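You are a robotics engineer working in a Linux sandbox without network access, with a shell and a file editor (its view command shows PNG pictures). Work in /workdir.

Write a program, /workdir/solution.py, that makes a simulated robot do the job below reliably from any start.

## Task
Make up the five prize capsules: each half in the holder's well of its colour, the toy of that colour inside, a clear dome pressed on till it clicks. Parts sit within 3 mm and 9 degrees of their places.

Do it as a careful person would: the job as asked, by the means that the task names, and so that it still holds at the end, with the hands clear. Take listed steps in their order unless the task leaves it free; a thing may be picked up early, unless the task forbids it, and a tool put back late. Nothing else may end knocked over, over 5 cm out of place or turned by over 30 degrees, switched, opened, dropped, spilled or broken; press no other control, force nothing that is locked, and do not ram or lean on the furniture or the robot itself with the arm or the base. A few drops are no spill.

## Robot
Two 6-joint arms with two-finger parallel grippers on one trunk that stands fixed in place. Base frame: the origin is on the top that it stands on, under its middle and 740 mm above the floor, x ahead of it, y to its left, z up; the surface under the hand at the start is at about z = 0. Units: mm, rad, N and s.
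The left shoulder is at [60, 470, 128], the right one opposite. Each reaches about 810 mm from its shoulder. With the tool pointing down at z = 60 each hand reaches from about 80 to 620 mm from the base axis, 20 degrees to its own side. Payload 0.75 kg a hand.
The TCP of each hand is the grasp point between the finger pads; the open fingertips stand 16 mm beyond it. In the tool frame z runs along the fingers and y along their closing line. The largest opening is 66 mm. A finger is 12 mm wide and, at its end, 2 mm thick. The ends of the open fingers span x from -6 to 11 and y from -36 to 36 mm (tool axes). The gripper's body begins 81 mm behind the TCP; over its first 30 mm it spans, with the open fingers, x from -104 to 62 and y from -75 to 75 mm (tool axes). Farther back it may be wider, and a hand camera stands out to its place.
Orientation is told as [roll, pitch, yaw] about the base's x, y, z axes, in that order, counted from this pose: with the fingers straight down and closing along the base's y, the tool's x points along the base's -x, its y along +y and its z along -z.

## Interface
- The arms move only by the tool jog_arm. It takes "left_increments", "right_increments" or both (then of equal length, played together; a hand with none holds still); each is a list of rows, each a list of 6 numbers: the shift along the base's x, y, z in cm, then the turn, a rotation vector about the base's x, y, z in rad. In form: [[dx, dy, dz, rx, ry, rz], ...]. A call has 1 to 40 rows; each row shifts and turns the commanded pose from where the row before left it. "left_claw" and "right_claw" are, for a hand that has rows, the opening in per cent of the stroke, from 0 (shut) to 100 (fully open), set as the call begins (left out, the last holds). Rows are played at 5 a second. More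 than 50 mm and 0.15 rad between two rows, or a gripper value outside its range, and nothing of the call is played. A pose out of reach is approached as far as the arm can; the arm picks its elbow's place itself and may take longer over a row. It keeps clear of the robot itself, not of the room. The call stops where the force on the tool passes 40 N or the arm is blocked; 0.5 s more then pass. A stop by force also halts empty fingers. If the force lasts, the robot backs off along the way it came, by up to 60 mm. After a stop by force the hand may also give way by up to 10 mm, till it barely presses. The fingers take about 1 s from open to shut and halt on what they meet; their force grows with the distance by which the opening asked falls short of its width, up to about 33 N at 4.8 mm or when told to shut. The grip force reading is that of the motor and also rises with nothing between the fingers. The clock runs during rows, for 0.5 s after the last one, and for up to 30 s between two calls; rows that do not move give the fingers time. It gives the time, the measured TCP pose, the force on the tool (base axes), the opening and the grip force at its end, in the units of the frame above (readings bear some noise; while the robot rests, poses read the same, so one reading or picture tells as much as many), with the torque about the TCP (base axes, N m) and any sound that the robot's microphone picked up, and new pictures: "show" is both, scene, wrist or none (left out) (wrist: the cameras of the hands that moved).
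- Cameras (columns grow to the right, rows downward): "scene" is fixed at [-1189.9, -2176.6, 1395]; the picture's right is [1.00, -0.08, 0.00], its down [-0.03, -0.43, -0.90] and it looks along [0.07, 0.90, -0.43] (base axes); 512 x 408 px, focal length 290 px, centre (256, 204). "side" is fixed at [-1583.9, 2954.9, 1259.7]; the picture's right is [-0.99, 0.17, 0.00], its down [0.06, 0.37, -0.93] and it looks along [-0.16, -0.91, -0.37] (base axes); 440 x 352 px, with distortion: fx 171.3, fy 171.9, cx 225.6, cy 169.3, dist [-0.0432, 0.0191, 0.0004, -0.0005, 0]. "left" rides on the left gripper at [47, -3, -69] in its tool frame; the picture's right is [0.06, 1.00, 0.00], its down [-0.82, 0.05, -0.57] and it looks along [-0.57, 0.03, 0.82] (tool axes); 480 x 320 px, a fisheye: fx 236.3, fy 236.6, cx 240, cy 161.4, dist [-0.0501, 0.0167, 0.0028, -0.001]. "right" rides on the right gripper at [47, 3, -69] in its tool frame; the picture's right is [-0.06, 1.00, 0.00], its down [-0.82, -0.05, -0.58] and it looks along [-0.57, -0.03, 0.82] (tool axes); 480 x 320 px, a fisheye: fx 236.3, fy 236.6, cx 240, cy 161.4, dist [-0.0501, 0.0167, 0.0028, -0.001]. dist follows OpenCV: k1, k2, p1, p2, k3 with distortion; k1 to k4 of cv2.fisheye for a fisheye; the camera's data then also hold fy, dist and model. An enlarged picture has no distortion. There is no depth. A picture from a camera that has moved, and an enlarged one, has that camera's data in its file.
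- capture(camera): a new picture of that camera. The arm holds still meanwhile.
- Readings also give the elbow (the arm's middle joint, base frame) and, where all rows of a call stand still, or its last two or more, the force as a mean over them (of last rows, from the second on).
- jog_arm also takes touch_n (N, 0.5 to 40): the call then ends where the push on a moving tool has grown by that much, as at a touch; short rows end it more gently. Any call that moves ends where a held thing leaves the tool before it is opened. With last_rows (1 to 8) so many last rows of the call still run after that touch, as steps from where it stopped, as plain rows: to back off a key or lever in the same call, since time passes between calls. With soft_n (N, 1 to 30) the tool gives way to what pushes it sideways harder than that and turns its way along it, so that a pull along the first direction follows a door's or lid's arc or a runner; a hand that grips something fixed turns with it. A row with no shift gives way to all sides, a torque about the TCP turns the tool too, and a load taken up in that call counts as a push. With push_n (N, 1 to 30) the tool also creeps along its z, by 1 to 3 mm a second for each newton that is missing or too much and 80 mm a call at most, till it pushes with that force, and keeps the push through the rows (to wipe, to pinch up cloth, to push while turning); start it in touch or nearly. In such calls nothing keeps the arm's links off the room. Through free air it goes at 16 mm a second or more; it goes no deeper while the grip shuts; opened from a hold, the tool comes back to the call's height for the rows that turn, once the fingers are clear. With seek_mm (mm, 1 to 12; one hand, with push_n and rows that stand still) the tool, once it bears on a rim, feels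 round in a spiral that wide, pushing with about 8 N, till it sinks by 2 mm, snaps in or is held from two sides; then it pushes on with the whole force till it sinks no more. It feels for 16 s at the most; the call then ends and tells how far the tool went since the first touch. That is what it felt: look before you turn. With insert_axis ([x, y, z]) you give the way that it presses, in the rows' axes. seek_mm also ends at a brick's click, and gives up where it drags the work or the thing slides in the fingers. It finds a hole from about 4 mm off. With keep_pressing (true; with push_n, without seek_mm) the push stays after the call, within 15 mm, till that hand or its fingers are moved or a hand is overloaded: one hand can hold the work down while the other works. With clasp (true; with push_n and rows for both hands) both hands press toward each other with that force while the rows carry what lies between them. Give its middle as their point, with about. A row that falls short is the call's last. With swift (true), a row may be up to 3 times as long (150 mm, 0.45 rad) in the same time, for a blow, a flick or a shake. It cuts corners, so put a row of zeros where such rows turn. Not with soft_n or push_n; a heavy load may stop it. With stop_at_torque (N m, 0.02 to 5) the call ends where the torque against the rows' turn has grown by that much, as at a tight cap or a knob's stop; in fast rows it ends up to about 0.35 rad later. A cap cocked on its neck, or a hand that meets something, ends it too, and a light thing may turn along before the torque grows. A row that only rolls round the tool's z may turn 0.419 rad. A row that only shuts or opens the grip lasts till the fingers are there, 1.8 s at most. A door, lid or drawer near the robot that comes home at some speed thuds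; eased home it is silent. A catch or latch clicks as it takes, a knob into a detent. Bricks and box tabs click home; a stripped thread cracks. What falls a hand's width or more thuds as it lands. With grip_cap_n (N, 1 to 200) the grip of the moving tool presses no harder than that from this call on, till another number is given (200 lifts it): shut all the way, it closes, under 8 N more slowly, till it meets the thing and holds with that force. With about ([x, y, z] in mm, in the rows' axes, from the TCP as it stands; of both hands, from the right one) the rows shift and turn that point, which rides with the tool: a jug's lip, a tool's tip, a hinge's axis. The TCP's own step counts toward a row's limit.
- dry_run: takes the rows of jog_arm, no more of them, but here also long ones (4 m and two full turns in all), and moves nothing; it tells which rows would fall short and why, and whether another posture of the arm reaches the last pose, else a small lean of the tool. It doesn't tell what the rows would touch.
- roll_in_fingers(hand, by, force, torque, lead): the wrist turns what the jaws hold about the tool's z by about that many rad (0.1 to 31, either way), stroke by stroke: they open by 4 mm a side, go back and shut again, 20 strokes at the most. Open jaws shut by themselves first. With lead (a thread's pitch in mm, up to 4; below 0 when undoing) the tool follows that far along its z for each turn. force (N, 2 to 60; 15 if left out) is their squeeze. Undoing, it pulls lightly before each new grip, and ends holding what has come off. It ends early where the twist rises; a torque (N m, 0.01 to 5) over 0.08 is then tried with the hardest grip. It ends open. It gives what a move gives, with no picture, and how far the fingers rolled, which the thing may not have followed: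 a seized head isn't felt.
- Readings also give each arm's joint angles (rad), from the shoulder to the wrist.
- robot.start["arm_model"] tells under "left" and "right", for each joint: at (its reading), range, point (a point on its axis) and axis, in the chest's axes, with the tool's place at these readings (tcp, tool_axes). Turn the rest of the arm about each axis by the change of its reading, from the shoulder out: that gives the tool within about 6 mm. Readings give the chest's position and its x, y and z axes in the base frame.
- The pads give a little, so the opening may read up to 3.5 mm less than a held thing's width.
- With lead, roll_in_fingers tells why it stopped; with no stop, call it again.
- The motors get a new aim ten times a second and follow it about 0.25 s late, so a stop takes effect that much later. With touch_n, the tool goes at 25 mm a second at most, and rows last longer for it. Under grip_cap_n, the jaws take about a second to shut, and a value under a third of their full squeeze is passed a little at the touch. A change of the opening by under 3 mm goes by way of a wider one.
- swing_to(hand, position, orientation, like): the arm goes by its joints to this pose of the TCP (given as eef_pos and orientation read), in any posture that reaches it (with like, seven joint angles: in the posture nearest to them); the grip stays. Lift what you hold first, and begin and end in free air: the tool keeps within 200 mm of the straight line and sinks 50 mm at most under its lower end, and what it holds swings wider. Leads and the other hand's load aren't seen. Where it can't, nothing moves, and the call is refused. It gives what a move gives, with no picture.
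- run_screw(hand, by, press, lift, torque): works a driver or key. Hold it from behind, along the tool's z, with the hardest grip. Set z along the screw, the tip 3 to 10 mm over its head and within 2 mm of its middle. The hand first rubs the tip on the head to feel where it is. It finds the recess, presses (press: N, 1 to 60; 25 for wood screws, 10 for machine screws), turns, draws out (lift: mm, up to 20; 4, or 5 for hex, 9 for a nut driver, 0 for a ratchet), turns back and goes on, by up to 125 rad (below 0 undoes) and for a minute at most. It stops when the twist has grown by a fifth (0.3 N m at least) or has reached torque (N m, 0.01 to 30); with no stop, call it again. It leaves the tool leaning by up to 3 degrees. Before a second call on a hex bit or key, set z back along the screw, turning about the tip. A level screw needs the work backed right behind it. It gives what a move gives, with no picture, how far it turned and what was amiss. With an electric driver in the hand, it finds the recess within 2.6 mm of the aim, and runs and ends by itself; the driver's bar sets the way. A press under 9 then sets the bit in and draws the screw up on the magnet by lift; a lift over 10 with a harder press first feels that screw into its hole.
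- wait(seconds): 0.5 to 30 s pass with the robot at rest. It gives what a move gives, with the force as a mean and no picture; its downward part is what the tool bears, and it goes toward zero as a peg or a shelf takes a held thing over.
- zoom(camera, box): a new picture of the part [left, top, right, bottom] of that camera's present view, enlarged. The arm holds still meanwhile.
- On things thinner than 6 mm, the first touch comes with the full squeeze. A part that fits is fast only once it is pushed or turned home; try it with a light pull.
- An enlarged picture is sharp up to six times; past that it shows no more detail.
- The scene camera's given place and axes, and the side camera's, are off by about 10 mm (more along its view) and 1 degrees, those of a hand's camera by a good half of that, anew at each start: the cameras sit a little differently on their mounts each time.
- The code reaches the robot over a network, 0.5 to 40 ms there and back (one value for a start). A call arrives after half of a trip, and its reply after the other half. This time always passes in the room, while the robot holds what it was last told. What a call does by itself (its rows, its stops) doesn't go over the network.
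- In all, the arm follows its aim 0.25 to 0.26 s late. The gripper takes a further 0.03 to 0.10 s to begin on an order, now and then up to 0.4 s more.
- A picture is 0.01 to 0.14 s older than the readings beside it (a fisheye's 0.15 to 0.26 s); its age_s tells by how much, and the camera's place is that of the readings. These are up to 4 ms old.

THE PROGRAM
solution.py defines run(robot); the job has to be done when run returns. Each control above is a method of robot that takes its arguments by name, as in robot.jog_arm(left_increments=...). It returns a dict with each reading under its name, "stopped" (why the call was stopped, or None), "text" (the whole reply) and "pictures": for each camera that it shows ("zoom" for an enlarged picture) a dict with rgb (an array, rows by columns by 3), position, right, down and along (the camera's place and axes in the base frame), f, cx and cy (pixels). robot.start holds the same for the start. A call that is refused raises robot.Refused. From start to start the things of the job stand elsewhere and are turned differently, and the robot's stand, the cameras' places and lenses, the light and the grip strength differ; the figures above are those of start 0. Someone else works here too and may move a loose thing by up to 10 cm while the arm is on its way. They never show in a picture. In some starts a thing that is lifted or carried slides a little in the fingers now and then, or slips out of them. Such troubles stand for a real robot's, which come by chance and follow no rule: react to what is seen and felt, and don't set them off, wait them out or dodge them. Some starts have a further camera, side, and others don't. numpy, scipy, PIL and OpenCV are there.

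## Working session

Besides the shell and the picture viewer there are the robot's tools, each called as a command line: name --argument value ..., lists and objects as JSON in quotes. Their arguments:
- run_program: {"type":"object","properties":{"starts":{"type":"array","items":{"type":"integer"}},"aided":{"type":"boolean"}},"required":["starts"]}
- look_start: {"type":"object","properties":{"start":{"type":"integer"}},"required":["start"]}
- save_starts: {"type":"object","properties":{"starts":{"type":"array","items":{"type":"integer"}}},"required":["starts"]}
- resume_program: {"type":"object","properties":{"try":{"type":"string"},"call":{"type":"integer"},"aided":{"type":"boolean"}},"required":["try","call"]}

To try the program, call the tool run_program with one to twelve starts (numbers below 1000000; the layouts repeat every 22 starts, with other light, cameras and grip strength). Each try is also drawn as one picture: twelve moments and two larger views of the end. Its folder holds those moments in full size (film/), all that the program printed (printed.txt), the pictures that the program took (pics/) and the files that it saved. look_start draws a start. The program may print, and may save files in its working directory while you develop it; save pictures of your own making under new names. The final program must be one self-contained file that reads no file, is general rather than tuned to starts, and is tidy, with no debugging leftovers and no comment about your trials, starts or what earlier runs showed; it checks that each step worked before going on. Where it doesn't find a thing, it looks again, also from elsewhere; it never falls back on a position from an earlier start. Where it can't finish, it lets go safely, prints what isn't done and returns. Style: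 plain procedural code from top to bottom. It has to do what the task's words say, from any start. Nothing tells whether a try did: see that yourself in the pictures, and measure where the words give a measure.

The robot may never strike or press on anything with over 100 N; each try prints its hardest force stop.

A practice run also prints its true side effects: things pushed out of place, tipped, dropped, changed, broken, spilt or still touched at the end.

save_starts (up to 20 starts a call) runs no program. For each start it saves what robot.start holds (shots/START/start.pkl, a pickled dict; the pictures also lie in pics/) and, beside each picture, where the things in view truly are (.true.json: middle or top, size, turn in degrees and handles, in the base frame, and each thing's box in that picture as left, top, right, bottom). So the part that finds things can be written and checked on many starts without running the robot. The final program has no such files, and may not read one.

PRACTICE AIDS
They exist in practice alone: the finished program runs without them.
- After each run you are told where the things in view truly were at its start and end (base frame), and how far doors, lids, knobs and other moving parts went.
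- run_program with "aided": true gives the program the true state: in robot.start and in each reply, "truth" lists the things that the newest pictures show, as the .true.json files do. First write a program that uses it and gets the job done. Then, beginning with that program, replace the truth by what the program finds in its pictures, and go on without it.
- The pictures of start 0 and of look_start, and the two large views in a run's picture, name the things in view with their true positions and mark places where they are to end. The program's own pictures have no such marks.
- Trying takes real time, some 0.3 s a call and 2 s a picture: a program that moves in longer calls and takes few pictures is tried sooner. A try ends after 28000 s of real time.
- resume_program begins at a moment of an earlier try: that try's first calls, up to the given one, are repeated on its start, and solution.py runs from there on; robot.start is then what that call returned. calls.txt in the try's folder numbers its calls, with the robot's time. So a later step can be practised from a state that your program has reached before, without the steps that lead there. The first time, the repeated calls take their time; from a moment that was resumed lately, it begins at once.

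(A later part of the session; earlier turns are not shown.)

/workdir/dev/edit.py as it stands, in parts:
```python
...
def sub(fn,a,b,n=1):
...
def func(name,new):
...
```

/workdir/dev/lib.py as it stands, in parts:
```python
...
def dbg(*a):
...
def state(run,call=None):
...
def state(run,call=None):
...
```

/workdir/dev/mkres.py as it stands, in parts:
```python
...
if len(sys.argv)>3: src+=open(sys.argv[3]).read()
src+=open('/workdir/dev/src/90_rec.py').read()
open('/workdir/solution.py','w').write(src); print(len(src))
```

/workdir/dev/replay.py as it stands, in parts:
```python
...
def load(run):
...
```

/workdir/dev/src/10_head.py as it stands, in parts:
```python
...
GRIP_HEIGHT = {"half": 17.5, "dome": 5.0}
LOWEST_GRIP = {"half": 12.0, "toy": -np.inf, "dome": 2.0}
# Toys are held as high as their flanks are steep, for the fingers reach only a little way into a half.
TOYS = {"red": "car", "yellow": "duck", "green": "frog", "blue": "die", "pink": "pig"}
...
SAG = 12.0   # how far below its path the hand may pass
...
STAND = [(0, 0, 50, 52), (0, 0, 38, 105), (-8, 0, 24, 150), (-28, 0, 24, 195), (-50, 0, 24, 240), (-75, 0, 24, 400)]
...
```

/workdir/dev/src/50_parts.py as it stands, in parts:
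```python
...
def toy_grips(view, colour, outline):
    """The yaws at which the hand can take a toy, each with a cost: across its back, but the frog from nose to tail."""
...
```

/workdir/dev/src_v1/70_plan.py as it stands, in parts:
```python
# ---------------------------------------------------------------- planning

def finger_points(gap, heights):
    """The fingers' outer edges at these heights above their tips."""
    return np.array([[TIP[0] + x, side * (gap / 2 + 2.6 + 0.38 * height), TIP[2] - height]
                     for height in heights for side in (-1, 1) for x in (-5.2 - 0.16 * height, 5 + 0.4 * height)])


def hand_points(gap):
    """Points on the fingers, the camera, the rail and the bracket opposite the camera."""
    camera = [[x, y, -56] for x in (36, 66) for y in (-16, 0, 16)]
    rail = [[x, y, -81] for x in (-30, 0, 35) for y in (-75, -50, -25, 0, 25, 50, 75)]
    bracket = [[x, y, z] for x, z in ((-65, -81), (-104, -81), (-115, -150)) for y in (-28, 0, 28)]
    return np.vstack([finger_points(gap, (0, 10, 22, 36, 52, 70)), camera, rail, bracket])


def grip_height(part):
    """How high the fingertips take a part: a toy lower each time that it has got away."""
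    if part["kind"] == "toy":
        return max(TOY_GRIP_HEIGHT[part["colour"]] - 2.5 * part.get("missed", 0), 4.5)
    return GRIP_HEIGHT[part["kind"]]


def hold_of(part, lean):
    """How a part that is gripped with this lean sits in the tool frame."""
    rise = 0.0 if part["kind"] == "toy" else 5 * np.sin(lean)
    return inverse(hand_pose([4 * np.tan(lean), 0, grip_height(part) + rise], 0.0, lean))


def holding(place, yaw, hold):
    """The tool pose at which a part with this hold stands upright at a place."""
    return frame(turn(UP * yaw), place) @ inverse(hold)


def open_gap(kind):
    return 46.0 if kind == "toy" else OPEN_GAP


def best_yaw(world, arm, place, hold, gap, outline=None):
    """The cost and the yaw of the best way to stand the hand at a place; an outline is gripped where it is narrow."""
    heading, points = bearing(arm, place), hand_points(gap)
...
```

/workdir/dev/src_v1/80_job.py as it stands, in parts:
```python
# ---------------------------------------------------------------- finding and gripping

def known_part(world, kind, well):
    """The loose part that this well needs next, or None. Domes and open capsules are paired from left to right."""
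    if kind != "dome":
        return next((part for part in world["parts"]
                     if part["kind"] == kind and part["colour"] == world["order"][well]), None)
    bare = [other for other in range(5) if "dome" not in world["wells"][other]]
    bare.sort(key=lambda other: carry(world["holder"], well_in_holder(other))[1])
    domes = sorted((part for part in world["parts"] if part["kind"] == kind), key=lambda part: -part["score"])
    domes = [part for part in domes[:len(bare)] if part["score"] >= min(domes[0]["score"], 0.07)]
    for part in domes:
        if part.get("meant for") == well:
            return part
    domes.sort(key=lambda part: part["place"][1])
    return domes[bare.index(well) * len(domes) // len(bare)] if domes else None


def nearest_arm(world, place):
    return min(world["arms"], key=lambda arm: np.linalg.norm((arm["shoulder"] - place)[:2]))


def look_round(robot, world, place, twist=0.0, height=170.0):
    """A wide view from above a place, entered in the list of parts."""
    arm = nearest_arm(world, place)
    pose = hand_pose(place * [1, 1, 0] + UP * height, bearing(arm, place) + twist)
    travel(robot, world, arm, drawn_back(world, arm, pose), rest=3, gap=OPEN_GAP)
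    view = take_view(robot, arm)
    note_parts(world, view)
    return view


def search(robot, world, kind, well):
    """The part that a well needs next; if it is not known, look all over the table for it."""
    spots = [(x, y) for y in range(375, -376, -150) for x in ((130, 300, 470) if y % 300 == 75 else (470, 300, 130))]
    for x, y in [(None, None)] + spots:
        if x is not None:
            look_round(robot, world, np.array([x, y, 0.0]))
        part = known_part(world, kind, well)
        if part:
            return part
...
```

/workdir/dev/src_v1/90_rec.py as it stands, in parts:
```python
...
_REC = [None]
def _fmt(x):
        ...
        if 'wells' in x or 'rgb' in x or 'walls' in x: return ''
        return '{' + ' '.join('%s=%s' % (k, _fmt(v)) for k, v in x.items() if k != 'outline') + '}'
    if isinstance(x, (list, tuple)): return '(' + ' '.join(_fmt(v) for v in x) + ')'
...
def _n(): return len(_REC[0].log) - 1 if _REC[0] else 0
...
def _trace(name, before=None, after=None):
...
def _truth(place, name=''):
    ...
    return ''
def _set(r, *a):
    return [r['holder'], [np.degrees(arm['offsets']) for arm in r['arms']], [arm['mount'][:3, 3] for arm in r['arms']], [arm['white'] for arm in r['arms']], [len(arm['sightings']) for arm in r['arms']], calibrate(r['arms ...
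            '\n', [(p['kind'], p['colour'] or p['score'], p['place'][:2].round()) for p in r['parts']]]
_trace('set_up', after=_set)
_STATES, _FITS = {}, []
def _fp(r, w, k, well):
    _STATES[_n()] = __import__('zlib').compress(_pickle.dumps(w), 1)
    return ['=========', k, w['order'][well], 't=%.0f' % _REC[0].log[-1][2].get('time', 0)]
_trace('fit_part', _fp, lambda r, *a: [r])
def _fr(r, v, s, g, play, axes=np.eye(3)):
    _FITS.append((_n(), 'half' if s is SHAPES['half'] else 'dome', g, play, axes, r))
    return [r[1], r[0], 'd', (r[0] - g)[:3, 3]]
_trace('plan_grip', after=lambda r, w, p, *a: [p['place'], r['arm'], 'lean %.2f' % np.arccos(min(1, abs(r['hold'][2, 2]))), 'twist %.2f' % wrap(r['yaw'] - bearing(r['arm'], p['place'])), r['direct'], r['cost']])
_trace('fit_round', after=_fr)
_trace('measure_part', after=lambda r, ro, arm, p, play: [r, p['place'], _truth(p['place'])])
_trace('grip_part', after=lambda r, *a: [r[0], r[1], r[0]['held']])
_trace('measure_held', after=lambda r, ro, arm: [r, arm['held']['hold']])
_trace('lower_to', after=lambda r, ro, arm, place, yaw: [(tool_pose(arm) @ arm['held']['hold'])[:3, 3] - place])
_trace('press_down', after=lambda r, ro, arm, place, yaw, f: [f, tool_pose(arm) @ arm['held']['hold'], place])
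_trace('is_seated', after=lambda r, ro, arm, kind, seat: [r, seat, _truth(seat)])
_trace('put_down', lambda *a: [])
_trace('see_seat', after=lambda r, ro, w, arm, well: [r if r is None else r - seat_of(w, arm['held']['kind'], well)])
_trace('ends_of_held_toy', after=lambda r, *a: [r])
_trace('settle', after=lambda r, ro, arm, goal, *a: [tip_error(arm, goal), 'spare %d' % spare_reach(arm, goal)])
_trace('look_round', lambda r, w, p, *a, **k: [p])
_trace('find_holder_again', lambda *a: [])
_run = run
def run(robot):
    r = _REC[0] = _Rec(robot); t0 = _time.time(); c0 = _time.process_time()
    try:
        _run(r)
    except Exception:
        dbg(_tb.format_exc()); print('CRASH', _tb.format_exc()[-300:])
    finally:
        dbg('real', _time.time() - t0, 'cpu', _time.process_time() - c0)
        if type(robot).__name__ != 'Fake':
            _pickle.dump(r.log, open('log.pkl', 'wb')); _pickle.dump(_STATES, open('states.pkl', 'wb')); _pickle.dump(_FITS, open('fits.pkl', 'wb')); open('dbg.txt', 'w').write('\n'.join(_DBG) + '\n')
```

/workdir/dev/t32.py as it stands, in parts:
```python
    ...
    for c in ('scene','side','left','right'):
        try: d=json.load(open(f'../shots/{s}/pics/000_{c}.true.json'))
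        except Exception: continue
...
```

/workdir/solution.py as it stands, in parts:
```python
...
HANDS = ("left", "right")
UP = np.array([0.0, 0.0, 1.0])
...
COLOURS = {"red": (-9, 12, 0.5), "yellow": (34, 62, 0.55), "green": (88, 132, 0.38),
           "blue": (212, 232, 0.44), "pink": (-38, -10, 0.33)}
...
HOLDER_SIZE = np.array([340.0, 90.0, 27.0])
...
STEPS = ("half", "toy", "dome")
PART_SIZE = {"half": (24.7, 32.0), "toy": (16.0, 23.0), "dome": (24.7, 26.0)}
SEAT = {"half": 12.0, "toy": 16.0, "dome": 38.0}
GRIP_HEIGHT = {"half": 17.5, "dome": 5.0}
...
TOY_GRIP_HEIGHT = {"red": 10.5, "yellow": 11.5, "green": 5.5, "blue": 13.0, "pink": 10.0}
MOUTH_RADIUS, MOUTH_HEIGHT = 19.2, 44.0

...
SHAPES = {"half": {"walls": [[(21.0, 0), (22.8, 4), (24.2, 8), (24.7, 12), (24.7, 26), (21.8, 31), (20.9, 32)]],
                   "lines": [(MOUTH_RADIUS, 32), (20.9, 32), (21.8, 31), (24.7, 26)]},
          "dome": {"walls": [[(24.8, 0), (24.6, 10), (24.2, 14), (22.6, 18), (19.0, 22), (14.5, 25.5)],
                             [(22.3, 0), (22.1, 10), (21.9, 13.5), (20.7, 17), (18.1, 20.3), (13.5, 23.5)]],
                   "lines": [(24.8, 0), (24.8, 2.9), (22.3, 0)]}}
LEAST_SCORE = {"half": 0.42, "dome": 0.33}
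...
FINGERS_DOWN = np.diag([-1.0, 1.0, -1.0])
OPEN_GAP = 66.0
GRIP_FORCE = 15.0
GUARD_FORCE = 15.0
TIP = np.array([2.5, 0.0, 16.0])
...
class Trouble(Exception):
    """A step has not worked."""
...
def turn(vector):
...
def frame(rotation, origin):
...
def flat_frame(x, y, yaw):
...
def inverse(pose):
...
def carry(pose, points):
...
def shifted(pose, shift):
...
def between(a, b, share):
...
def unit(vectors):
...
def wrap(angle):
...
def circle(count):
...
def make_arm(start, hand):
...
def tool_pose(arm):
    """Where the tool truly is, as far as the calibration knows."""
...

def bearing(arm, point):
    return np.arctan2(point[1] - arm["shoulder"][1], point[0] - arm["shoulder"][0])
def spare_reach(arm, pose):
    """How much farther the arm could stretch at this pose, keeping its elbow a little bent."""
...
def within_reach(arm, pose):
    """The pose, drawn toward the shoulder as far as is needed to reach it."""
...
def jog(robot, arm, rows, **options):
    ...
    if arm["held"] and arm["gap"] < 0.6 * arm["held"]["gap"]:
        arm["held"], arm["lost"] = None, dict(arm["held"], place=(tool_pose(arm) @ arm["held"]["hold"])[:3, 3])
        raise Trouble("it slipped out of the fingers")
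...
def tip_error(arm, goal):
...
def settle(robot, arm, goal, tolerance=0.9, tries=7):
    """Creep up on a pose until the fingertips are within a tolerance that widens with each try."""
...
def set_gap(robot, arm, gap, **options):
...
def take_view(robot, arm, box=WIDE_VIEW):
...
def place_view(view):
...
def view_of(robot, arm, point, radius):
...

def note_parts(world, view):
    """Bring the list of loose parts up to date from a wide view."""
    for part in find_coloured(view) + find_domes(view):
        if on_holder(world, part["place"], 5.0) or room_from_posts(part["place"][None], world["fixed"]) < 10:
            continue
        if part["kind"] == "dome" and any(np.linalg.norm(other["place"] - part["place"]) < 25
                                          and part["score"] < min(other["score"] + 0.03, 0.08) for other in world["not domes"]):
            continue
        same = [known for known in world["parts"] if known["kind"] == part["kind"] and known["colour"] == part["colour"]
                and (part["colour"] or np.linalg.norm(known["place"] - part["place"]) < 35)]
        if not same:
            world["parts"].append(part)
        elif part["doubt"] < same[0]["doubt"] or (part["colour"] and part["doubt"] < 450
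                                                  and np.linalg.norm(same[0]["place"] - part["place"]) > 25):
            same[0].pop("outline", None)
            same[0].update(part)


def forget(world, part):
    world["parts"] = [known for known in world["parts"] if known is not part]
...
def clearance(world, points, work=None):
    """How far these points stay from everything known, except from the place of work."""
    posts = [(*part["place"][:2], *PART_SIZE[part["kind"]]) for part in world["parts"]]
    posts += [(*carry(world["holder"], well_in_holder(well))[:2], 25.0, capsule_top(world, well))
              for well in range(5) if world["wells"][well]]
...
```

```bash
cd /workdir/dev && python3 - <<'E'
exec(open('/workdir/dev/edit.py').read())
func('hand_pose','''
def hand_pose(tip, yaw, lean=0.0, roll=0.0):
    """Tool pose with the fingertips at tip. The camera faces along yaw; with lean the fingers do too."""
    rotation = turn(UP * yaw) @ turn([0, -lean, 0]) @ turn([roll, 0, 0]) @ FINGERS_DOWN
    return frame(rotation, np.asarray(tip, float) - rotation @ TIP)
''')
sub('20','''arm["held"], arm["lost"] = None, dict(arm["held"], place=(tool_pose(arm) @ arm["held"]["hold"])[:3, 3])''',
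'''arm["held"], arm["lost"] = None, dict(arm["held"], place=held_foot(arm) * [1, 1, 0])''')
sub('20','def bearing(','''def held_foot(arm):
    """Where the foot of the held part is."""
    return (tool_pose(arm) @ arm["held"]["hold"])[:3, 3]


def bearing(''')
func('note_parts','''
def note_parts(world, view):
    """Bring the list of loose parts up to date from a wide view."""
    for part in find_coloured(view) + find_domes(view):
        def apart(other):
            return np.linalg.norm((other["place"] - part["place"])[:2])

        if on_holder(world, part["place"], 5.0) or room_from_posts(part["place"][None], world["fixed"]) < 10:
            continue
        if part["kind"] == "dome" and any(apart(other) < 25 and part["score"] < min(other["score"] + 0.03, 0.08)
                                          for other in world["not domes"]):
            continue
        same = [known for known in world["parts"] if (known["kind"], known["colour"]) == (part["kind"], part["colour"])
                and (part["colour"] or apart(known) < 35)]
        if not same:
            world["parts"].append(part)
        elif part["doubt"] < same[0]["doubt"] or (part["colour"] and part["doubt"] < 450 and apart(same[0]) > 25):
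            same[0].update(part, grips=None)
''')
sub('60','''    posts = [(*part["place"][:2], *PART_SIZE[part["kind"]]) for part in world["parts"]]
''','''    posts = [part["place"][[0, 1, 2, 2]] * [1, 1, 0, 1] + [0, 0, *PART_SIZE[part["kind"]]] for part in world["parts"]]
''')
open('/workdir/dev/src/70_plan.py','w').write('''# ---------------------------------------------------------------- planning

def finger_points(gap, heights):
    """The fingers' outer edges at these heights above their tips."""
    return np.array([[TIP[0] + x, side * (gap / 2 + 2.6 + 0.38 * height), TIP[2] - height]
                     for height in heights for side in (-1, 1) for x in (-5.2 - 0.16 * height, 5 + 0.4 * height)])


def hand_points(gap):
    """Points on the fingers, the camera, the rail and the bracket opposite the camera."""
    camera = [[x, y, -56] for x in (36, 66) for y in (-16, 0, 16)]
    rail = [[x, y, -81] for x in (-30, 0, 35) for y in (-75, -50, -25, 0, 25, 50, 75)]
    bracket = [[x, y, z] for x, z in ((-65, -81), (-104, -81), (-115, -150)) for y in (-28, 0, 28)]
    return np.vstack([finger_points(gap, (0, 10, 22, 36, 52, 70)), camera, rail, bracket])


def grip_height(part):
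    """How high the fingertips take a part: a toy lower each time that it has got away."""
    if part["kind"] == "toy":
        return max(TOY_GRIP_HEIGHT[TOYS[part["colour"]]] - 2.0 * part.get("escapes", 0), 5.0)
    return GRIP_HEIGHT[part["kind"]]


def hold_of(part, lean=0.0, roll=0.0):
    """How a part that is gripped with this lean and roll sits in the tool frame."""
    height = grip_height(part)
    height = max(height, 3 + 20 * abs(roll)) if part["kind"] == "toy" else height + 5 * np.sin(lean)
    return inverse(hand_pose([4 * np.tan(lean), 0, height], 0.0, lean, roll))


def holding(place, yaw, hold):
    """The tool pose at which a part with this hold stands upright at a place."""
    return frame(turn(UP * yaw), place) @ inverse(hold)


def open_gap(kind):
    return 36.0 if kind == "toy" else OPEN_GAP


def note_failure(world, arm, place, yaw):
    """Let later plans shun this way of coming to a place."""
    world["failures"].append((arm["name"], place, yaw))


def best_yaw(world, arm, place, hold, gap, grips=None):
    """The cost and the yaw of the best way to stand the hand at a place; a toy's grips narrow the choice."""
    heading, points = bearing(arm, place), hand_points(gap)
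    options = [(abs(twist), twist) for twist in np.linspace(-1.6, 1.6, 17)]
    if grips:
        options = [(cost + 150 * off ** 2, wrap(yaw + way + off - heading))
                   for yaw, cost in grips for way in (0, np.pi) for off in (-0.2, -0.1, 0, 0.1, 0.2)]
        options = [(cost + abs(twist) / 2, twist) for cost, twist in options if abs(twist) < 2.4]
    failed = [yaw for hand, where, yaw in world["failures"]
              if hand == arm["name"] and np.linalg.norm((where - place)[:2]) < 25]
    best = (np.inf, heading)
    for cost, twist in sorted(options):
        if cost >= best[0]:
            break
        pose = holding(place, heading + twist, hold)
        spare = spare_reach(arm, shifted(pose, UP * (50 if place[2] > 8 else 20)))
        if spare > 0:
            cost += (max(0.0, 32 - spare) / 10) ** 2 + 3 * sum(abs(wrap(heading + twist - yaw)) < 0.5 for yaw in failed)
            cost += (max(0.0, 13 - clearance(world, carry(pose, points), place)) / 3) ** 2
            best = min(best, (cost, heading + twist))
    return best


def look_pose(world, arm, place):
    """The pose, as upright as can be, from which the camera looks down on a place from close by, and its yaw."""
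    options = []
    for lean in LEANS:
        hold = frame(hold_of({"kind": "dome"}, lean)[:3, :3], [26.0, 0.0, 84.0])
        cost, yaw = best_yaw(world, arm, place, hold, OPEN_GAP)
        options.append((cost + 25 * lean + 100 * lean ** 2 * (cost < np.inf), -lean, yaw, hold))
    _, _, yaw, hold = min(options, key=lambda option: option[:2])
    return drawn_back(world, arm, holding(place, yaw, hold)), yaw


def plan_grip(world, part, seat, arms):
    """The best hand, hold and yaw to take a part with, and the hand that is to set it in its seat.

    A part that cannot be seated well from that hold is first put down where that hand can take it anew.
    """
    kind, options = part["kind"], []
    lean_cost = {"half": 40.0, "toy": 300.0, "dome": 70.0}[kind]
    seating = {(arm["name"], lean): best_yaw(world, arm, seat, hold_of(part, lean), open_gap(kind) - 10)[0]
               + lean_cost * lean ** 2 for arm in world["arms"] for lean in LEANS}
    taker = min(seating, key=seating.get)
    relayed = seating[taker] + 8.0 * (1 + 3 * part.get("relays", 0))
    tilts = [(lean, 0.0) for lean in LEANS]
    if part.get("grips"):
        tilts += [(lean, roll) for lean in LEANS[::2] for roll in (-0.3, -0.15, 0.15, 0.3)]
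    for arm in arms:
        for lean, roll in tilts:
            hold, onward = hold_of(part, lean, roll), np.inf if roll else seating[arm["name"], lean]
            cost, yaw = best_yaw(world, arm, part["place"], hold, open_gap(kind), part.get("grips"))
            options.append({"arm": arm, "hold": hold, "yaw": yaw, "direct": onward <= relayed, "taker": taker[0],
                            "cost": cost + 8 * lean + 25 * abs(roll) + min(onward, relayed)})
    return min(options, key=lambda option: option["cost"])


def free_spot(world, arm):
    """A free place on the table, and a yaw there, where this hand can leave its part for the hand that seats it."""
    held, here = arm["held"], tool_pose(arm)[:3, 3]
    taker = next(other for other in world["arms"] if other["name"] == held["taker"])
    radius, rough, options = PART_SIZE[held["kind"]][0], [], []
    for place in np.mgrid[70:520:20, -400:401:20, 0:1].reshape(3, -1).T.astype(float):
        spans = [np.linalg.norm((place - each["shoulder"])[:2]) for each in (arm, taker)]
        cost = sum(max(0, span - 530, 250 - span) / 15 for span in spans) + np.linalg.norm((place - here)[:2]) / 200
        if cost < 16:
            room = clearance(world, place[None] + UP * 10) - radius
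            rough.append((cost + max(0, 42 - room) / 5 + 3 * max(0, 14 - room), place))
    for cost, place in sorted(rough, key=lambda option: option[0])[:25]:
        leaving, yaw = best_yaw(world, arm, place, held["hold"], open_gap(held["kind"]))
        taking = min(best_yaw(world, taker, place, hold_of(held, lean), open_gap(held["kind"]))[0] + 20 * lean
                     for lean in LEANS[::2])
        options.append((cost + leaving + min(taking, 50), place, yaw))
    return min(options, key=lambda option: option[0])[1:]


def moving_points(arm):
    """Points of the hand and round the foot of what it holds."""
    points = hand_points(arm["gap"])
    if arm["held"]:
        points = np.vstack([points, carry(arm["held"]["hold"], circle(8) * PART_SIZE[arm["held"]["kind"]][0])])
    return points


def drawn_back(world, arm, pose):
    """The pose, drawn toward the shoulder until it is within reach and clear of tall things."""
    pose, inward = within_reach(arm, pose), unit((arm["shoulder"] - pose[:3, 3]) * [1, 1, 0])
    for back in range(0, 120, 10):
        if clearance(world, carry(shifted(pose, inward * back), moving_points(arm))) > 8:
            return shifted(pose, inward * back)
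    return pose


def travel(robot, world, arm, goal, rest=1, **options):
    """Go to a pose by the lowest path that is clear, with the other hand out of the way."""
    for other in world["arms"]:
        if other is not arm and not other["parked"]:
            park(robot, other)
    start, points = tool_pose(arm), moving_points(arm)

    def raised(pose, height):
        rise = height - carry(pose, points)[:, 2].min()
        return within_reach(arm, shifted(pose, UP * rise)) if rise > 3 else pose

    paths, near = [], np.linalg.norm((goal - start)[:2, 3]) < 70
    for height in range(22 if near else 52, 180, 10):
        a, b = raised(start, height), raised(goal, height)
        count = 2 + int(np.linalg.norm((b - a)[:3, 3]) / 15 + 12 * np.linalg.norm((b - a)[:3, 1]))
        room = min(clearance(world, carry(between(arm, a, b, share), points) - UP * SAG)
                   for share in np.linspace(0, 1, count))
        paths.append((min(room, 6) - height / 100, a, b))
        if room > 5:
            break
    _, a, b = max(paths, key=lambda path: path[0])
    for stop in [a] * (a is not start) + [b] + [goal] * (b is not goal):
        for _ in range(3):
            reply = move(robot, arm, stop, stride=22.0 if arm["held"] else 40.0,
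                         rest=rest if stop is goal else 0, **options)
            if not reply["stopped"]:
                break
        else:
            raise Trouble("the way was blocked")


''')
sub('10','SAG =','LEANS = np.arange(0, 0.6, 0.07)\nSAG =')
open('/workdir/dev/src/80_job.py','w').write('''# ---------------------------------------------------------------- finding and gripping

def seat_of(world, kind, well):
    return carry(world["holder"], well_in_holder(well, SEAT[kind]))


def known_part(world, kind, well):
    """The loose part that this well needs next, or None. Domes and open capsules are paired from side to side."""
    parts = [part for part in world["parts"] if part["kind"] == kind]
    if kind != "dome":
        return next((part for part in parts if part["colour"] == world["order"][well]), None)
    for part in parts:
        if part.get("well") == well:
            return part
    bare = sorted((other for other in range(5) if "dome" not in world["wells"][other]),
                  key=lambda other: seat_of(world, kind, other)[1])
    domes = sorted(parts, key=lambda part: -part["score"])[:len(bare)]
    domes = sorted((part for part in domes if part["score"] >= min(domes[0]["score"], 0.07)),
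                   key=lambda part: part["place"][1])
    return domes[bare.index(well) * len(domes) // len(bare)] if domes else None


def nearest_arm(world, place):
    return min(world["arms"], key=lambda arm: np.linalg.norm((arm["shoulder"] - place)[:2]))


def look_round(robot, world, place, height=170.0):
    """A wide view from above a place, entered in the list of parts."""
    arm = nearest_arm(world, place)
    pose = hand_pose(place * [1, 1, 0] + UP * height, bearing(arm, place))
    travel(robot, world, arm, drawn_back(world, arm, pose), rest=3, gap=OPEN_GAP)
    note_parts(world, take_view(robot, arm))


def search(robot, world, kind, well):
    """The part that a well needs next; if it is not known, look all over the table for it."""
    here = seat_of(world, kind, well)
    spots = [np.array([x, y, 0.0]) for x in (110, 290, 470) for y in range(-375, 376, 150)]
    while not known_part(world, kind, well):
        if not spots:
            raise Trouble("it was not found")
        spots.sort(key=lambda spot: -np.linalg.norm(spot - here))
        here = spots.pop()
        look_round(robot, world, here)
    return known_part(world, kind, well)


def see_round(view, kind, colour, foot, play):
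    """The foot of the upright half or dome that stands within play of this foot, or None."""
    pose, score = fit_round(view, SHAPES[kind], frame(np.eye(3), foot), play)
    coloured = kind == "dome" or colour_share(view, colour, carry(pose, circle(24) * 21 + UP * 30)) > 0.5
    return pose[:3, 3] if score >= LEAST_SCORE[kind] and coloured else None


def measure_part(robot, arm, part, play):
    """Find a loose part within play of its noted place, and note where it is. Tells whether it is there."""
    kind, place = part["kind"], part["place"]
    view = view_of(robot, arm, place + UP * 13, PART_SIZE[kind][0] + 12 + play)
    if kind != "toy":
        foot = see_round(view, kind, part["colour"], place, [0, 0, 0, play, play, 3.3])
        if foot is not None:
            part.update(place=foot, doubt=100.0, score=0.2)
        return foot is not None
    outline = toy_outline(view, part["colour"], place, play)
    if outline is not None:
        part.update(place=middle_of(outline, 0.0), doubt=100.0, outline=outline,
                    grips=toy_grips(view, part["colour"], outline))
    return outline is not None


def backed_off(pose, distance):
    return shifted(pose, -pose[:3, 2] * distance)


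def visit_part(robot, world, part, plan):
    """Go and measure a loose part from above. Tells whether it stands where it was seen."""
    arm, expected = plan["arm"], part["place"]
    look = drawn_back(world, arm, backed_off(holding(expected, plan["yaw"], plan["hold"]), 70 - grip_height(part)))
    travel(robot, world, arm, look_pose(world, arm, expected)[0] if part["kind"] == "toy" else look, 3, gap=OPEN_GAP)
    note_parts(world, take_view(robot, arm))
    if np.linalg.norm(part["place"] - expected) > 25:
        return False
    if measure_part(robot, arm, part, 12.0):
        return True
    note_failure(world, arm, expected, plan["yaw"])
    forget(world, part)
    if part["kind"] == "dome":
        world["not domes"].append(part)
    if part["kind"] != "dome" or part["score"] > 0.07:
        look_round(robot, world, expected)
    return False


def close_on(robot, world, part, plan):
    """Bring the open fingers round a measured part, see that it is between them and grip. Tells whether they hold it."""
    arm, kind, yaw, gap = plan["arm"], part["kind"], plan["yaw"], OPEN_GAP
    if kind == "toy":
        part["place"] = middle_of(part["outline"], yaw)
        gap = max(open_gap(kind), np.ptp(part["outline"] @ turn(UP * yaw)[:, 1]) + 13)
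    place, above = part["place"], PART_SIZE[kind][1] - grip_height(part)
    grip = holding(place, yaw, plan["hold"])
    travel(robot, world, arm, backed_off(grip, above + 16), gap=gap)
    move(robot, arm, backed_off(grip, above + 7), stride=6.0)
    ready = not move(robot, arm, backed_off(grip, 1.5), stride=5.0, touch_n=GUARD_FORCE)["stopped"]
    if ready:
        settle(robot, arm, grip, 1.0, 5)
        jog(robot, arm, [[0.0] * 6])
        ready = np.linalg.norm(tip_error(arm, grip)) < 5 and measure_part(robot, arm, part, 5.0) \\
            and np.linalg.norm((part["place"] - place)[:2]) < (6 if kind == "toy" else 3)
    if ready:
        set_gap(robot, arm, 0.0, grip_cap_n=GRIP_FORCE[kind])
        if 8 < arm["gap"] < 34 if kind == "toy" else 42 < arm["gap"] < 52:
            hold = inverse(tool_pose(arm)) @ frame(turn(UP * yaw), place if kind == "toy" else part["place"])
            hold[1, 3] = 0.0
            arm["held"] = dict(part, hold=hold, gap=arm["gap"], taker=plan["taker"])
            return True
        part["escapes"] = part.get("escapes", 0) + 1
        set_gap(robot, arm, gap)
    note_failure(world, arm, place, yaw)
    move(robot, arm, within_reach(arm, backed_off(tool_pose(arm), 50)), stride=12.0)
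    return False


def take_part(robot, world, part, well):
    """Try to pick up a loose part for a well. Gives the plan that worked, or None."""
    seat = seat_of(world, part["kind"], well)
    plan = plan_grip(world, part, seat, world["arms"])
    if plan["cost"] == np.inf:
        forget(world, part)
        raise Trouble("it is out of reach")
    if not visit_part(robot, world, part, plan):
        return None
    arm, plan = plan["arm"], plan_grip(world, part, seat, [plan["arm"]])
    if plan["cost"] == np.inf or not close_on(robot, world, part, plan):
        return None
    forget(world, part)
    held = arm["held"]
    held["well"] = well
    if held["kind"] == "toy":
        outline = held_outline(robot, arm)
        held["outline"] = carry(inverse(tool_pose(arm) @ held["hold"]), held["outline"]) if outline is None else outline
    rise(robot, arm, 16.0, stride=6.0, rest=0)
    return plan


def held_outline(robot, arm):
    """The ground plan of the held toy about the foot that it is thought to have, or None."""
    foot = held_foot(arm)
    outline = toy_outline(view_of(robot, arm, foot + UP * 13, 36.0), arm["held"]["colour"], foot, 2.0)
    return None if outline is None else carry(inverse(tool_pose(arm) @ arm["held"]["hold"]), outline)


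def measure_held(robot, arm):
    """See how the part sits in the fingers now. Tells whether it was seen well."""
    held, tool = arm["held"], tool_pose(arm)
    guess, kind = tool @ held["hold"], held["kind"]
    if kind == "toy":
        outline = held_outline(robot, arm)
        if outline is None:
            return False
        slides = np.sort(outline[:, 0])[[0, -1]] - np.sort(held["outline"][:, 0])[[0, -1]]
        if np.ptp(slides) < 3:
            held["hold"] = held["hold"] @ frame(np.eye(3), [slides.mean(), 0, 0])
        return np.ptp(slides) < 3
    view = view_of(robot, arm, carry(guess, UP * 13), PART_SIZE[kind][0] + 20)
    pose, score = fit_round(view, SHAPES[kind], guess, [1.6, 1.6, 0, 1.6, 1.6, 1.6], tool[:3, :3])
    far_pose, far_score = fit_round(view, SHAPES[kind], guess, [1.6, 13, 0, 10, 0.8, 10], tool[:3, :3])
    if far_score > score + 0.02:
        pose, score = far_pose, far_score
    if score >= LEAST_SCORE[kind]:
        held["hold"] = inverse(tool) @ pose
    return score >= LEAST_SCORE[kind]


def held_well(arm):
    """Whether the part can be seated as it is held: the fingers must neither reach too low nor stand too wide."""
    held = arm["held"]
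    if held["kind"] == "toy":
        return held["gap"] < 24
    return carry(inverse(held["hold"]), finger_points(held["gap"], [0]))[:, 2].min() > LOWEST_GRIP[held["kind"]]


def rise(robot, arm, height, **options):
    move(robot, arm, within_reach(arm, shifted(tool_pose(arm), UP * height)), **options)


def let_go(robot, arm, gap):
    """Open the fingers and draw them straight up."""
    arm["held"] = None
    set_gap(robot, arm, gap)
    rise(robot, arm, 22.0, stride=6.0, rest=0)
    rise(robot, arm, 35.0, stride=15.0, rest=3)


def press_down(robot, arm, place, yaw, force):
    """Move the held part toward a place below it until it meets this much resistance. Tells whether it did."""
    return bool(move(robot, arm, holding(place, yaw, arm["held"]["hold"]), stride=2.0, touch_n=force)["stopped"])


def put_down(robot, world, arm):
    """Stand the held part on a free place of the table."""
    held = arm["held"]
    place, yaw = free_spot(world, arm)
    travel(robot, world, arm, holding(place + UP * 20, yaw, held["hold"]), rest=3)
    measure_held(robot, arm)
    move(robot, arm, holding(place + UP * 9, yaw, held["hold"]), stride=5.0)
    press_down(robot, arm, place, yaw, 7.0)
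    let_go(robot, arm, max(open_gap(held["kind"]), held["gap"] + 12))
    world["parts"].append(dict(held, place=place, doubt=300.0, grips=None, relays=held.get("relays", 0) + 1))


# ---------------------------------------------------------------- seating

def held_post(arm, tool):
    """The held part as an upright cylinder (x, y, radius, bottom, top) with the tool at this pose."""
    x, y, z = (tool @ arm["held"]["hold"])[:3, 3]
    radius, height = PART_SIZE[arm["held"]["kind"]]
    return x, y, radius + 3, z - 2, z + height + 2


def see_seat(robot, world, arm, well):
    """Where the held part's foot has to go, as this hand sees it from here, or None."""
    kind, expected = arm["held"]["kind"], seat_of(world, "half", well)
    if kind != "half":
        view = view_of(robot, arm, expected + UP * 26, 40.0)
        foot = see_round(view, "half", world["order"][well], expected, [0, 0, 0, 8, 8, 3.2])
        return None if foot is None else foot + UP * (SEAT[kind] - SEAT["half"])
    view = take_view(robot, arm)
    posts = [(*well_in_holder(other)[:2], 26.5, HOLDER_SIZE[2], capsule_top(world, other) + 1)
             for other in range(5) if world["wells"][other]] + [held_post(arm, inverse(world["holder"]) @ view["tool"])]
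    pose, count, _ = fit_holder(view, world["order"], inverse(view["camera"]) @ world["holder"], posts, (8, 4, 2), 400.0)
    return carry(view["camera"] @ pose, well_in_holder(well, SEAT[kind])) if count >= 60 else None


def find_holder_again(robot, world, arm):
    """Look for the holder from higher up, and note where it stands now."""
    middle = carry(world["holder"], UP * 170)
    across = np.arctan2(world["holder"][1, 1], world["holder"][0, 1])
    across += np.pi * (abs(wrap(across - bearing(arm, middle))) > np.pi / 2)
    for back, twist in ((0, 0.0), (-70, 0.0), (70, 0.0), (0, 0.7), (0, -0.7)):
        pose = hand_pose(middle + turn(UP * across) @ [40 + back, 0, 0], across + twist)
        travel(robot, world, arm, drawn_back(world, arm, pose), rest=3)
        view = take_view(robot, arm)
        guess = guess_holder(view, world["order"], 8.0)
        if guess is not None:
            pose, count, _ = fit_holder(view, world["order"], guess, (), (12, 7, 4, 2))
            if count >= 70:
                pose = view["camera"] @ pose
                world["holder"] = flat_frame(*pose[:2, 3], np.arctan2(pose[1, 0], pose[0, 0]))
                return


def watching_poses(world, arm, seat, yaw, height):
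    """Poses round a well, best first: the well is not hidden, and the held part shows against the bare table."""
    held, view = arm["held"], dict(arm["wide"], arm=arm, gap=arm["gap"])
    fingers, points = finger_mask(view, 4.0).astype(np.float32), moving_points(arm)
    rim = seat * [1, 1, 0] + circle(24) * 31 + UP * (HOLDER_SIZE[2] if held["kind"] == "half" else 38)
    options = []
    for aside in np.vstack([circle(12) * 50, circle(12) * 72]):
        pose = holding(seat * [1, 1, 0] + aside + UP * height, yaw, held["hold"])
        view["camera"] = pose @ arm["mount"]
        eye = view["camera"][:3, 3]
        hidden = (sample(fingers, project(view, rim)[None])[0] != 0) | behind_posts(eye, rim, [held_post(arm, pose)])
        behind = on_plane(view, project(view, carry(pose @ held["hold"], circle(8) * 18 + UP * 10)), 30.0)
        slant = np.linalg.norm((seat - eye)[:2]) / (eye[2] - 40)
        cost = 12 * hidden.mean() + 1.5 * (on_holder(world, behind).mean() + slant ** 2) + np.linalg.norm(aside) / 60
        cost += max(0, 12 - spare_reach(arm, pose)) / 3 + max(0, 10 - clearance(world, carry(pose, points)))
        options.append((cost, pose))
    return [pose for _, pose in sorted(options, key=lambda option: option[0])]


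def line_up(robot, world, arm, well):
    """Bring the held part beside its well, measure both, and go over the well.

    Gives the seat and the yaw to set the part in with, or None if it has to be gripped anew.
    """
    held, seat_seen = arm["held"], False
    height = max(capsule_top(world, other) for other in range(5)) + SAG + 8
    for attempt in range(4):
        seat = seat_of(world, held["kind"], well)
        cost, yaw = best_yaw(world, arm, seat, held["hold"], held["gap"] + 8)
        if cost == np.inf or not held_well(arm):
            return None
        pose = watching_poses(world, arm, seat, yaw, height)[2 * attempt]
        travel(robot, world, arm, drawn_back(world, arm, pose), rest=3)
        part_seen, seat = measure_held(robot, arm), see_seat(robot, world, arm, well)
        seat_seen |= seat is not None
        if not seat_seen and attempt == 1:
            find_holder_again(robot, world, arm)
        if seat is not None and part_seen and held_well(arm):
            travel(robot, world, arm, within_reach(arm, holding(seat * [1, 1, 0] + UP * height, yaw, held["hold"])), 0)
            return seat, yaw
    if not seat_seen:
        raise Trouble("its place was not seen")
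    return None


def lower_to(robot, arm, place, yaw):
    """Lower the held part to just this place, correcting its course on the way."""
    goal = holding(place, yaw, arm["held"]["hold"])
    for above in (11.0, 4.0):
        move(robot, arm, shifted(goal, UP * above), stride=8.0)
    settle(robot, arm, goal)


def seat_half(robot, arm, seat, yaw):
    """Set the half into its well. Tells whether it went in and was let go."""
    lower_to(robot, arm, seat + UP * 18, yaw)
    press_down(robot, arm, seat, yaw, 7.0)
    if held_foot(arm)[2] > seat[2] + 7:
        return False
    let_go(robot, arm, 57.0)
    return True


def seat_toy(robot, arm, seat, yaw):
    """Take the toy as deep into the half as the opening fingers fit. Tells whether it went in and was let go."""
    held = arm["held"]
    gap, depth = held["gap"] + 3.6, MOUTH_HEIGHT - SEAT["toy"]
    fingers = carry(inverse(held["hold"]), finger_points(gap, np.arange(0, 30, 0.25)))
    fits = fingers[np.linalg.norm(fingers[:, :2], axis=1) > MOUTH_RADIUS - 0.3, 2].min()
    mouth, place = seat + UP * depth, seat + UP * max(depth - fits, 0.5)
    lower_to(robot, arm, mouth + UP * 2, yaw)
    if not press_down(robot, arm, place + UP * 2, yaw, 7.0):
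        settle(robot, arm, holding(place, yaw, held["hold"]), 1.0, 3)
    if held_foot(arm)[2] > min(place[2] + 8, mouth[2] - 4):
        return False
    arm["held"] = None
    set_gap(robot, arm, gap)
    # Above the toy the fingers close a little, so that the half cannot cling to them.
    rise(robot, arm, 11.0, stride=4.0)
    rise(robot, arm, 50.0, stride=12.0, rest=3, gap=gap - 6)
    set_gap(robot, arm, 46.0)
    return True


def clicked(arm):
    return "snap" in arm["heard"] or "click" in arm["heard"]


def seat_dome(robot, arm, seat, yaw):
    """Press the dome onto the half's neck. Tells whether it went over the neck and was let go."""
    lower_to(robot, arm, seat + UP * 9, yaw)
    for force in (8.0, 13.0):
        press_down(robot, arm, seat - UP * 2.5 * force, yaw, force)
        if clicked(arm):
            break
        if held_foot(arm)[2] > seat[2] + 5:
            return False
    settle(robot, arm, holding(seat, yaw, arm["held"]["hold"]), 1.0, 1)
    let_go(robot, arm, 57.0)
    return True


def press_with_fingertips(robot, arm, top, yaw, forces):
    """Press on a point with the nearly shut fingertips, with each force in turn until a click is heard."""
    set_gap(robot, arm, 6.0)
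    for above in (16.0, 8.0):
        move(robot, arm, within_reach(arm, hand_pose(top + UP * above, yaw)), stride=8.0)
    settle(robot, arm, hand_pose(top + UP * 4, yaw))
    for force in forces:
        if not clicked(arm):
            move(robot, arm, hand_pose(top - UP * 2.5 * force, yaw), stride=2.0, touch_n=force)
    rise(robot, arm, 40.0, stride=8.0)
    set_gap(robot, arm, OPEN_GAP)


def seen_in_well(robot, world, arm, well, foot, play):
    """The parts that a picture from here shows in a well, whose floor lies within play of foot."""
    view, parts = view_of(robot, arm, foot + UP * 26, 42.0), []
    foot = see_round(view, "half", world["order"][well], foot, [1.6, 1.6, 0, play, play, 2.4])
    if foot is not None:
        parts = ["half", "toy"] if holds_toy(view, foot) else ["half"]
    return parts


def review_well(robot, world, well):
    """Look into an open well from up to three sides, and note what it holds."""
    arm, parts = nearest_arm(world, seat_of(world, "half", well)), []
    for attempt in range(3):
        if attempt == 2 and not parts:
            find_holder_again(robot, world, arm)
        foot = seat_of(world, "half", well)
        pose, yaw = look_pose(world, arm, foot + UP * 20)
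        travel(robot, world, arm, pose, rest=3, gap=OPEN_GAP)
        parts = max(parts, seen_in_well(robot, world, arm, well, foot, 6.5), key=len)
        if len(parts) == 2:
            break
        note_failure(world, arm, foot, yaw)
    world["wells"][well] = parts


def confirm(robot, world, arm, kind, well, seat, yaw):
    """Check a part that has just been let go in its place, and note it as done."""
    if kind != "dome":
        if kind not in seen_in_well(robot, world, arm, well, seat + UP * (SEAT["half"] - SEAT[kind]), 4.0):
            raise Trouble("it does not sit in its place")
    elif not clicked(arm):
        press_with_fingertips(robot, arm, seat + UP * (PART_SIZE[kind][1] + 3), yaw, (12.0, 20.0))
        if not clicked(arm):
            world["parts"].append({"kind": kind, "colour": None, "place": seat + UP * 2, "doubt": 0.0, "score": 0.2,
                                   "well": well})
            raise Trouble("it did not click")
    elif see_round(view_of(robot, arm, seat, 42.0), kind, None, seat, [1.6, 1.6, 0, 4, 4, 2.4]) is None:
        review_well(robot, world, well)
        if len(world["wells"][well]) < 2:
            raise Trouble("the capsule has left its well")
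    world["wells"][well].append(kind)


def fit_part(robot, world, kind, well):
    """Fetch the part that a well needs next and seat it."""
    seater = {"half": seat_half, "toy": seat_toy, "dome": seat_dome}[kind]
    for _ in range(6):
        plan = take_part(robot, world, search(robot, world, kind, well), well)
        if plan is None:
            continue
        arm = plan["arm"]
        for _ in range(3):
            way_in = plan["direct"] and line_up(robot, world, arm, well)
            if not way_in:
                break
            arm["heard"] = ""
            if seater(robot, arm, *way_in):
                return confirm(robot, world, arm, kind, well, *way_in)
            note_failure(world, arm, *way_in)
            rise(robot, arm, 25.0, stride=6.0)
        put_down(robot, world, arm)
    raise Trouble("it could not be taken and seated")


# ---------------------------------------------------------------- the job

def set_up(robot, arms):
    """Calibrate both hands and map the table."""
    views = []
    for arm in arms:
        park(robot, arm)
    for arm in arms:
        own = survey(robot, arm)
        park(robot, arm)
        know_camera(arm, own)
        views += own
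    order = find_order(robot, arms, views)
    world = {"arms": arms, "order": order, "holder": calibrate_on_holder(robot, arms, order),
             "wells": [[] for _ in order], "parts": [], "not domes": [], "failures": [], "fixed": list(STAND)}
    for arm in arms:
        world["fixed"] += [(*arm["shoulder"][:2], 105.0, 22.0), (*arm["shoulder"][:2], 65.0, 150.0)]
    for view in views:
        note_parts(world, place_view(view))
    world["tall"] = map_tall_things(world, views)
    return world


def recover(robot, world, well):
    """After trouble at a well: put down what is still held, look for what has been lost, and look into the well."""
    for _ in range(3):
        try:
            for arm in world["arms"]:
                if arm["held"]:
                    put_down(robot, world, arm)
                if arm["lost"]:
                    lost, arm["lost"] = arm["lost"], None
                    world["parts"].append(dict(lost, doubt=np.inf, grips=None, escapes=lost.get("escapes", 0) + 1))
                    rise(robot, arm, 50.0, stride=12.0)
                    look_round(robot, world, lost["place"], height=120.0)
            return review_well(robot, world, well)
        except (Trouble, robot.Refused):
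            continue


def make_capsules(robot, world):
    """All halves, then all toys, then all domes; a step that fails is tried again after the others of its kind."""
    troubles = {(well, step): [] for well in range(5) for step in range(3)}
    while True:
        due = [(len(done), len(troubles[well, len(done)]), well) for well, done in enumerate(world["wells"])
               if len(done) < 3 and len(troubles[well, len(done)]) < MOST_TROUBLES]
        if not due:
            return troubles
        step, _, well = min(due)
        try:
            fit_part(robot, world, STEPS[step], well)
        except (Trouble, robot.Refused) as trouble:
            troubles[well, step].append(str(trouble))
            recover(robot, world, well)


def run(robot):
    arms = [make_arm(robot.start, hand) for hand in HANDS]
    try:
        world = set_up(robot, arms)
    except (Trouble, robot.Refused) as trouble:
        print("Not done: no capsule is made up, because %s." % trouble)
        return
    troubles = make_capsules(robot, world)
    for arm in arms:
        park(robot, arm)
    for well, done in enumerate(world["wells"]):
        if len(done) < 3:
            print("Not done: the %s capsule lacks its %s (%s)."
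                  % (world["order"][well], ", ".join(STEPS[len(done):]), troubles[well, len(done)][-1]))
''')
sub('10','MOUTH_RADIUS, MOUTH','MOST_TROUBLES = 4   # per step, before it is given up\nMOUTH_RADIUS, MOUTH')
sub('10','LOWEST_GRIP = {"half": 12.0, "toy": -np.inf, "dome": 2.0}','LOWEST_GRIP = {"half": 12.0, "dome": 1.5}')
s=open('/workdir/dev/src/90_rec.py').read()
a=s.index("def _set(r"); b=s.index("_run = run")
s=s[:a]+'''def _set(r, *a):
    return [r['holder'], [np.degrees(arm['errors'][:8]) for arm in r['arms']], [len(arm['sightings']) for arm in r['arms']],
            '\\n', [(p['kind'], p['colour'] or p['score'], p['place'][:2].round()) for p in r['parts']]]
_trace('set_up', after=_set)
_STATES, _FITS, _MOVES = {}, [], []
def _now():
    return [o['time'] for _, _, o in _REC[0].log if 'time' in o][-1]
def _fp(r, w, k, well):
    _STATES[_n()] = __import__('zlib').compress(_pickle.dumps(w), 1)
    return ['=========', k, w['order'][well], 't=%.0f' % _now()]
_trace('fit_part', _fp, lambda r, *a: ['DONE'])
def _fr(r, v, s, g, play, axes=np.eye(3)):
    _FITS.append((_n(), 'half' if s is SHAPES['half'] else 'dome', g, play, axes, r))
    return [r[1], r[0], 'd', (r[0] - g)[:3, 3]]
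_trace('plan_grip', after=lambda r, w, p, *a: [p['place'], r['arm'], 'lean %.2f roll %.2f' % (np.arcsin(abs(r['hold'][2, 0])), np.arcsin(r['hold'][1, 2])), 'twist %.2f' % wrap(r['yaw'] - bearing(r['arm'], p['place'])), r['direct'], r['cost']])
_trace('fit_round', after=_fr)
_trace('measure_part', after=lambda r, ro, arm, p, play: [r, p['place'], _truth(p['place'])])
_trace('visit_part', after=lambda r, *a: [r])
_trace('close_on', after=lambda r, ro, w, p, plan: [r, plan['arm']['gap']] + ([plan['arm']['held']['hold']] if r else []))
_trace('measure_held', after=lambda r, ro, arm: [r, arm['held']['hold']])
_trace('lower_to', after=lambda r, ro, arm, place, yaw: [held_foot(arm) - place])
_trace('press_down', after=lambda r, ro, arm, place, yaw, f: [f, tool_pose(arm) @ arm['held']['hold'], place])
_trace('seen_in_well', after=lambda r, ro, w, arm, well, foot, play: [r, foot, _truth(foot)])
_trace('put_down', lambda *a: [])
_trace('line_up', after=lambda r, *a: [r is not None])
_trace('review_well', lambda *a: [], lambda r, ro, w, well: [w['wells'][well]])
_trace('press_with_fingertips', lambda *a: [])
_trace('see_seat', after=lambda r, ro, w, arm, well: [r if r is None else r - seat_of(w, arm['held']['kind'], well)])
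_trace('held_outline', after=lambda r, *a: [r if r is None else np.sort(r[:, 0])[[0, -1]]])
_trace('settle', after=lambda r, ro, arm, goal, *a: [tip_error(arm, goal), 'spare %d' % spare_reach(arm, goal)])
_trace('look_round', lambda r, w, p, *a, **k: [p])
_trace('find_holder_again', lambda *a: [])
_move = move
def move(robot, arm, goal, *a, **k):
    s = tool_pose(arm); r = _move(robot, arm, goal, *a, **k)
    _MOVES.append((_n(), arm['name'], s[:3, 3], goal[:3, 3], -tip_error(arm, goal), bool(r['stopped']), spare_reach(arm, goal)))
    if not r['stopped'] and 'touch_n' not in k and np.linalg.norm(tip_error(arm, goal)) > 20: dbg('   SHORT', goal, -tip_error(arm, goal), r['text'][-150:])
    return r
'''+s[b:]
s=s.replace("_pickle.dump(_FITS, open('fits.pkl', 'wb'));","_pickle.dump(_FITS, open('fits.pkl', 'wb')); _pickle.dump(_MOVES, open('moves.pkl', 'wb'));").replace("if k != 'outline'","if k not in ('outline', 'grips')")
open('/workdir/dev/src/90_rec.py','w').write(s)
E
sh build.sh; python3 -m pyflakes ../solution.py 2>/dev/null | head; awk 'length>120{print FILENAME": "FNR" "length}' src/[1-8]*
cat > t38.py <<'E'
exec(open('lib.py').read())
import json,time
# plan every part of every layout from the true places
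W=state('016_start6'); W['failures']=[]; W['fixed']=list(STAND)+W['fixed'][1:]
W['tall']=[]
for s in range(22):
    T={}
    for c in ('scene','side','left','right'):
        try: d=json.load(open(f'../shots/{s}/pics/000_{c}.true.json'))
        except Exception: continue
        for t in (d if isinstance(d,list) else d['things']): T[(t['name'],tuple(t['centre']))]=t
    H=[t for k,t in T.items() if 'holder' in k[0]][0]; W['holder']=flat_frame(*H['centre'][:2],np.radians(H['yaw']))
    col={v:k for k,v in TOYS.items()}; P=[]
    for t in T.values():
        p=np.array(t['centre'])*[1,1,0]; n=t['name'].split()[-1]; y=np.radians(t['yaw'])
        if n in col: P.append({'kind':'toy','colour':col[n],'place':p,'grips':[(y+np.pi/2*(n=='frog'),0),(y+np.pi/2*(n!='frog'),{'die':0,'frog':15}.get(n,20))]})
        elif n=='dome': P.append({'kind':'dome','colour':None,'place':p})
    W['parts']=P; W['wells']=[['half'] for _ in range(5)]; out=[]; t0=time.time()
    for p in P:
        if p['kind']!='toy': continue
        r=plan_grip(W,p,seat_of(W,'toy',list(COLOURS).index(p['colour'])),W['arms'])
        off=(r['yaw']-p['grips'][0][0]+np.pi/4)%np.pi-np.pi/4
        lean,roll=np.arcsin(abs(r['hold'][2,0])),np.arcsin(r['hold'][1,2])
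        if r['cost']>12 or abs(roll)>0: out.append('%s%s off %.1f lean %.2f roll %.2f %s %.0f'%(TOYS[p['colour']],p['place'][:2],off,lean,roll,'D' if r['direct'] else 'R',r['cost']))
    print(s,'%.1fs'%(time.time()-t0),' | '.join(out))
E
python3 t38.py
```

```text
built
src/40_holder.py: 39 121
src/80_job.py: 95 121
src/80_job.py: 231 121
0 0.3s 
1 0.2s 
2 0.3s pig[549. 137.] off 0.0 lean 0.21 roll 0.00 R 13
3 0.3s 
4 0.2s 
5 0.3s frog[554. -12.] off 0.0 lean 0.53 roll 0.25 R 21
6 0.3s car[488. -59.] off 0.0 lean 0.14 roll 0.15 R 14
7 0.3s pig[ 394. -187.] off 0.0 lean 0.21 roll 0.00 D 23
8 0.3s 
9 0.2s 
10 0.2s 
11 0.3s 
12 0.2s 
13 0.2s 
14 0.3s 
15 0.2s 
16 0.3s 
17 0.2s 
18 0.3s 
19 0.3s 
20 0.3s 
21 0.3s die[575. -23.] off 1.6 lean 0.55 roll 0.13 R 19 | pig[ 557. -122.] off 0.0 lean 0.56 roll 0.00 R 13
```

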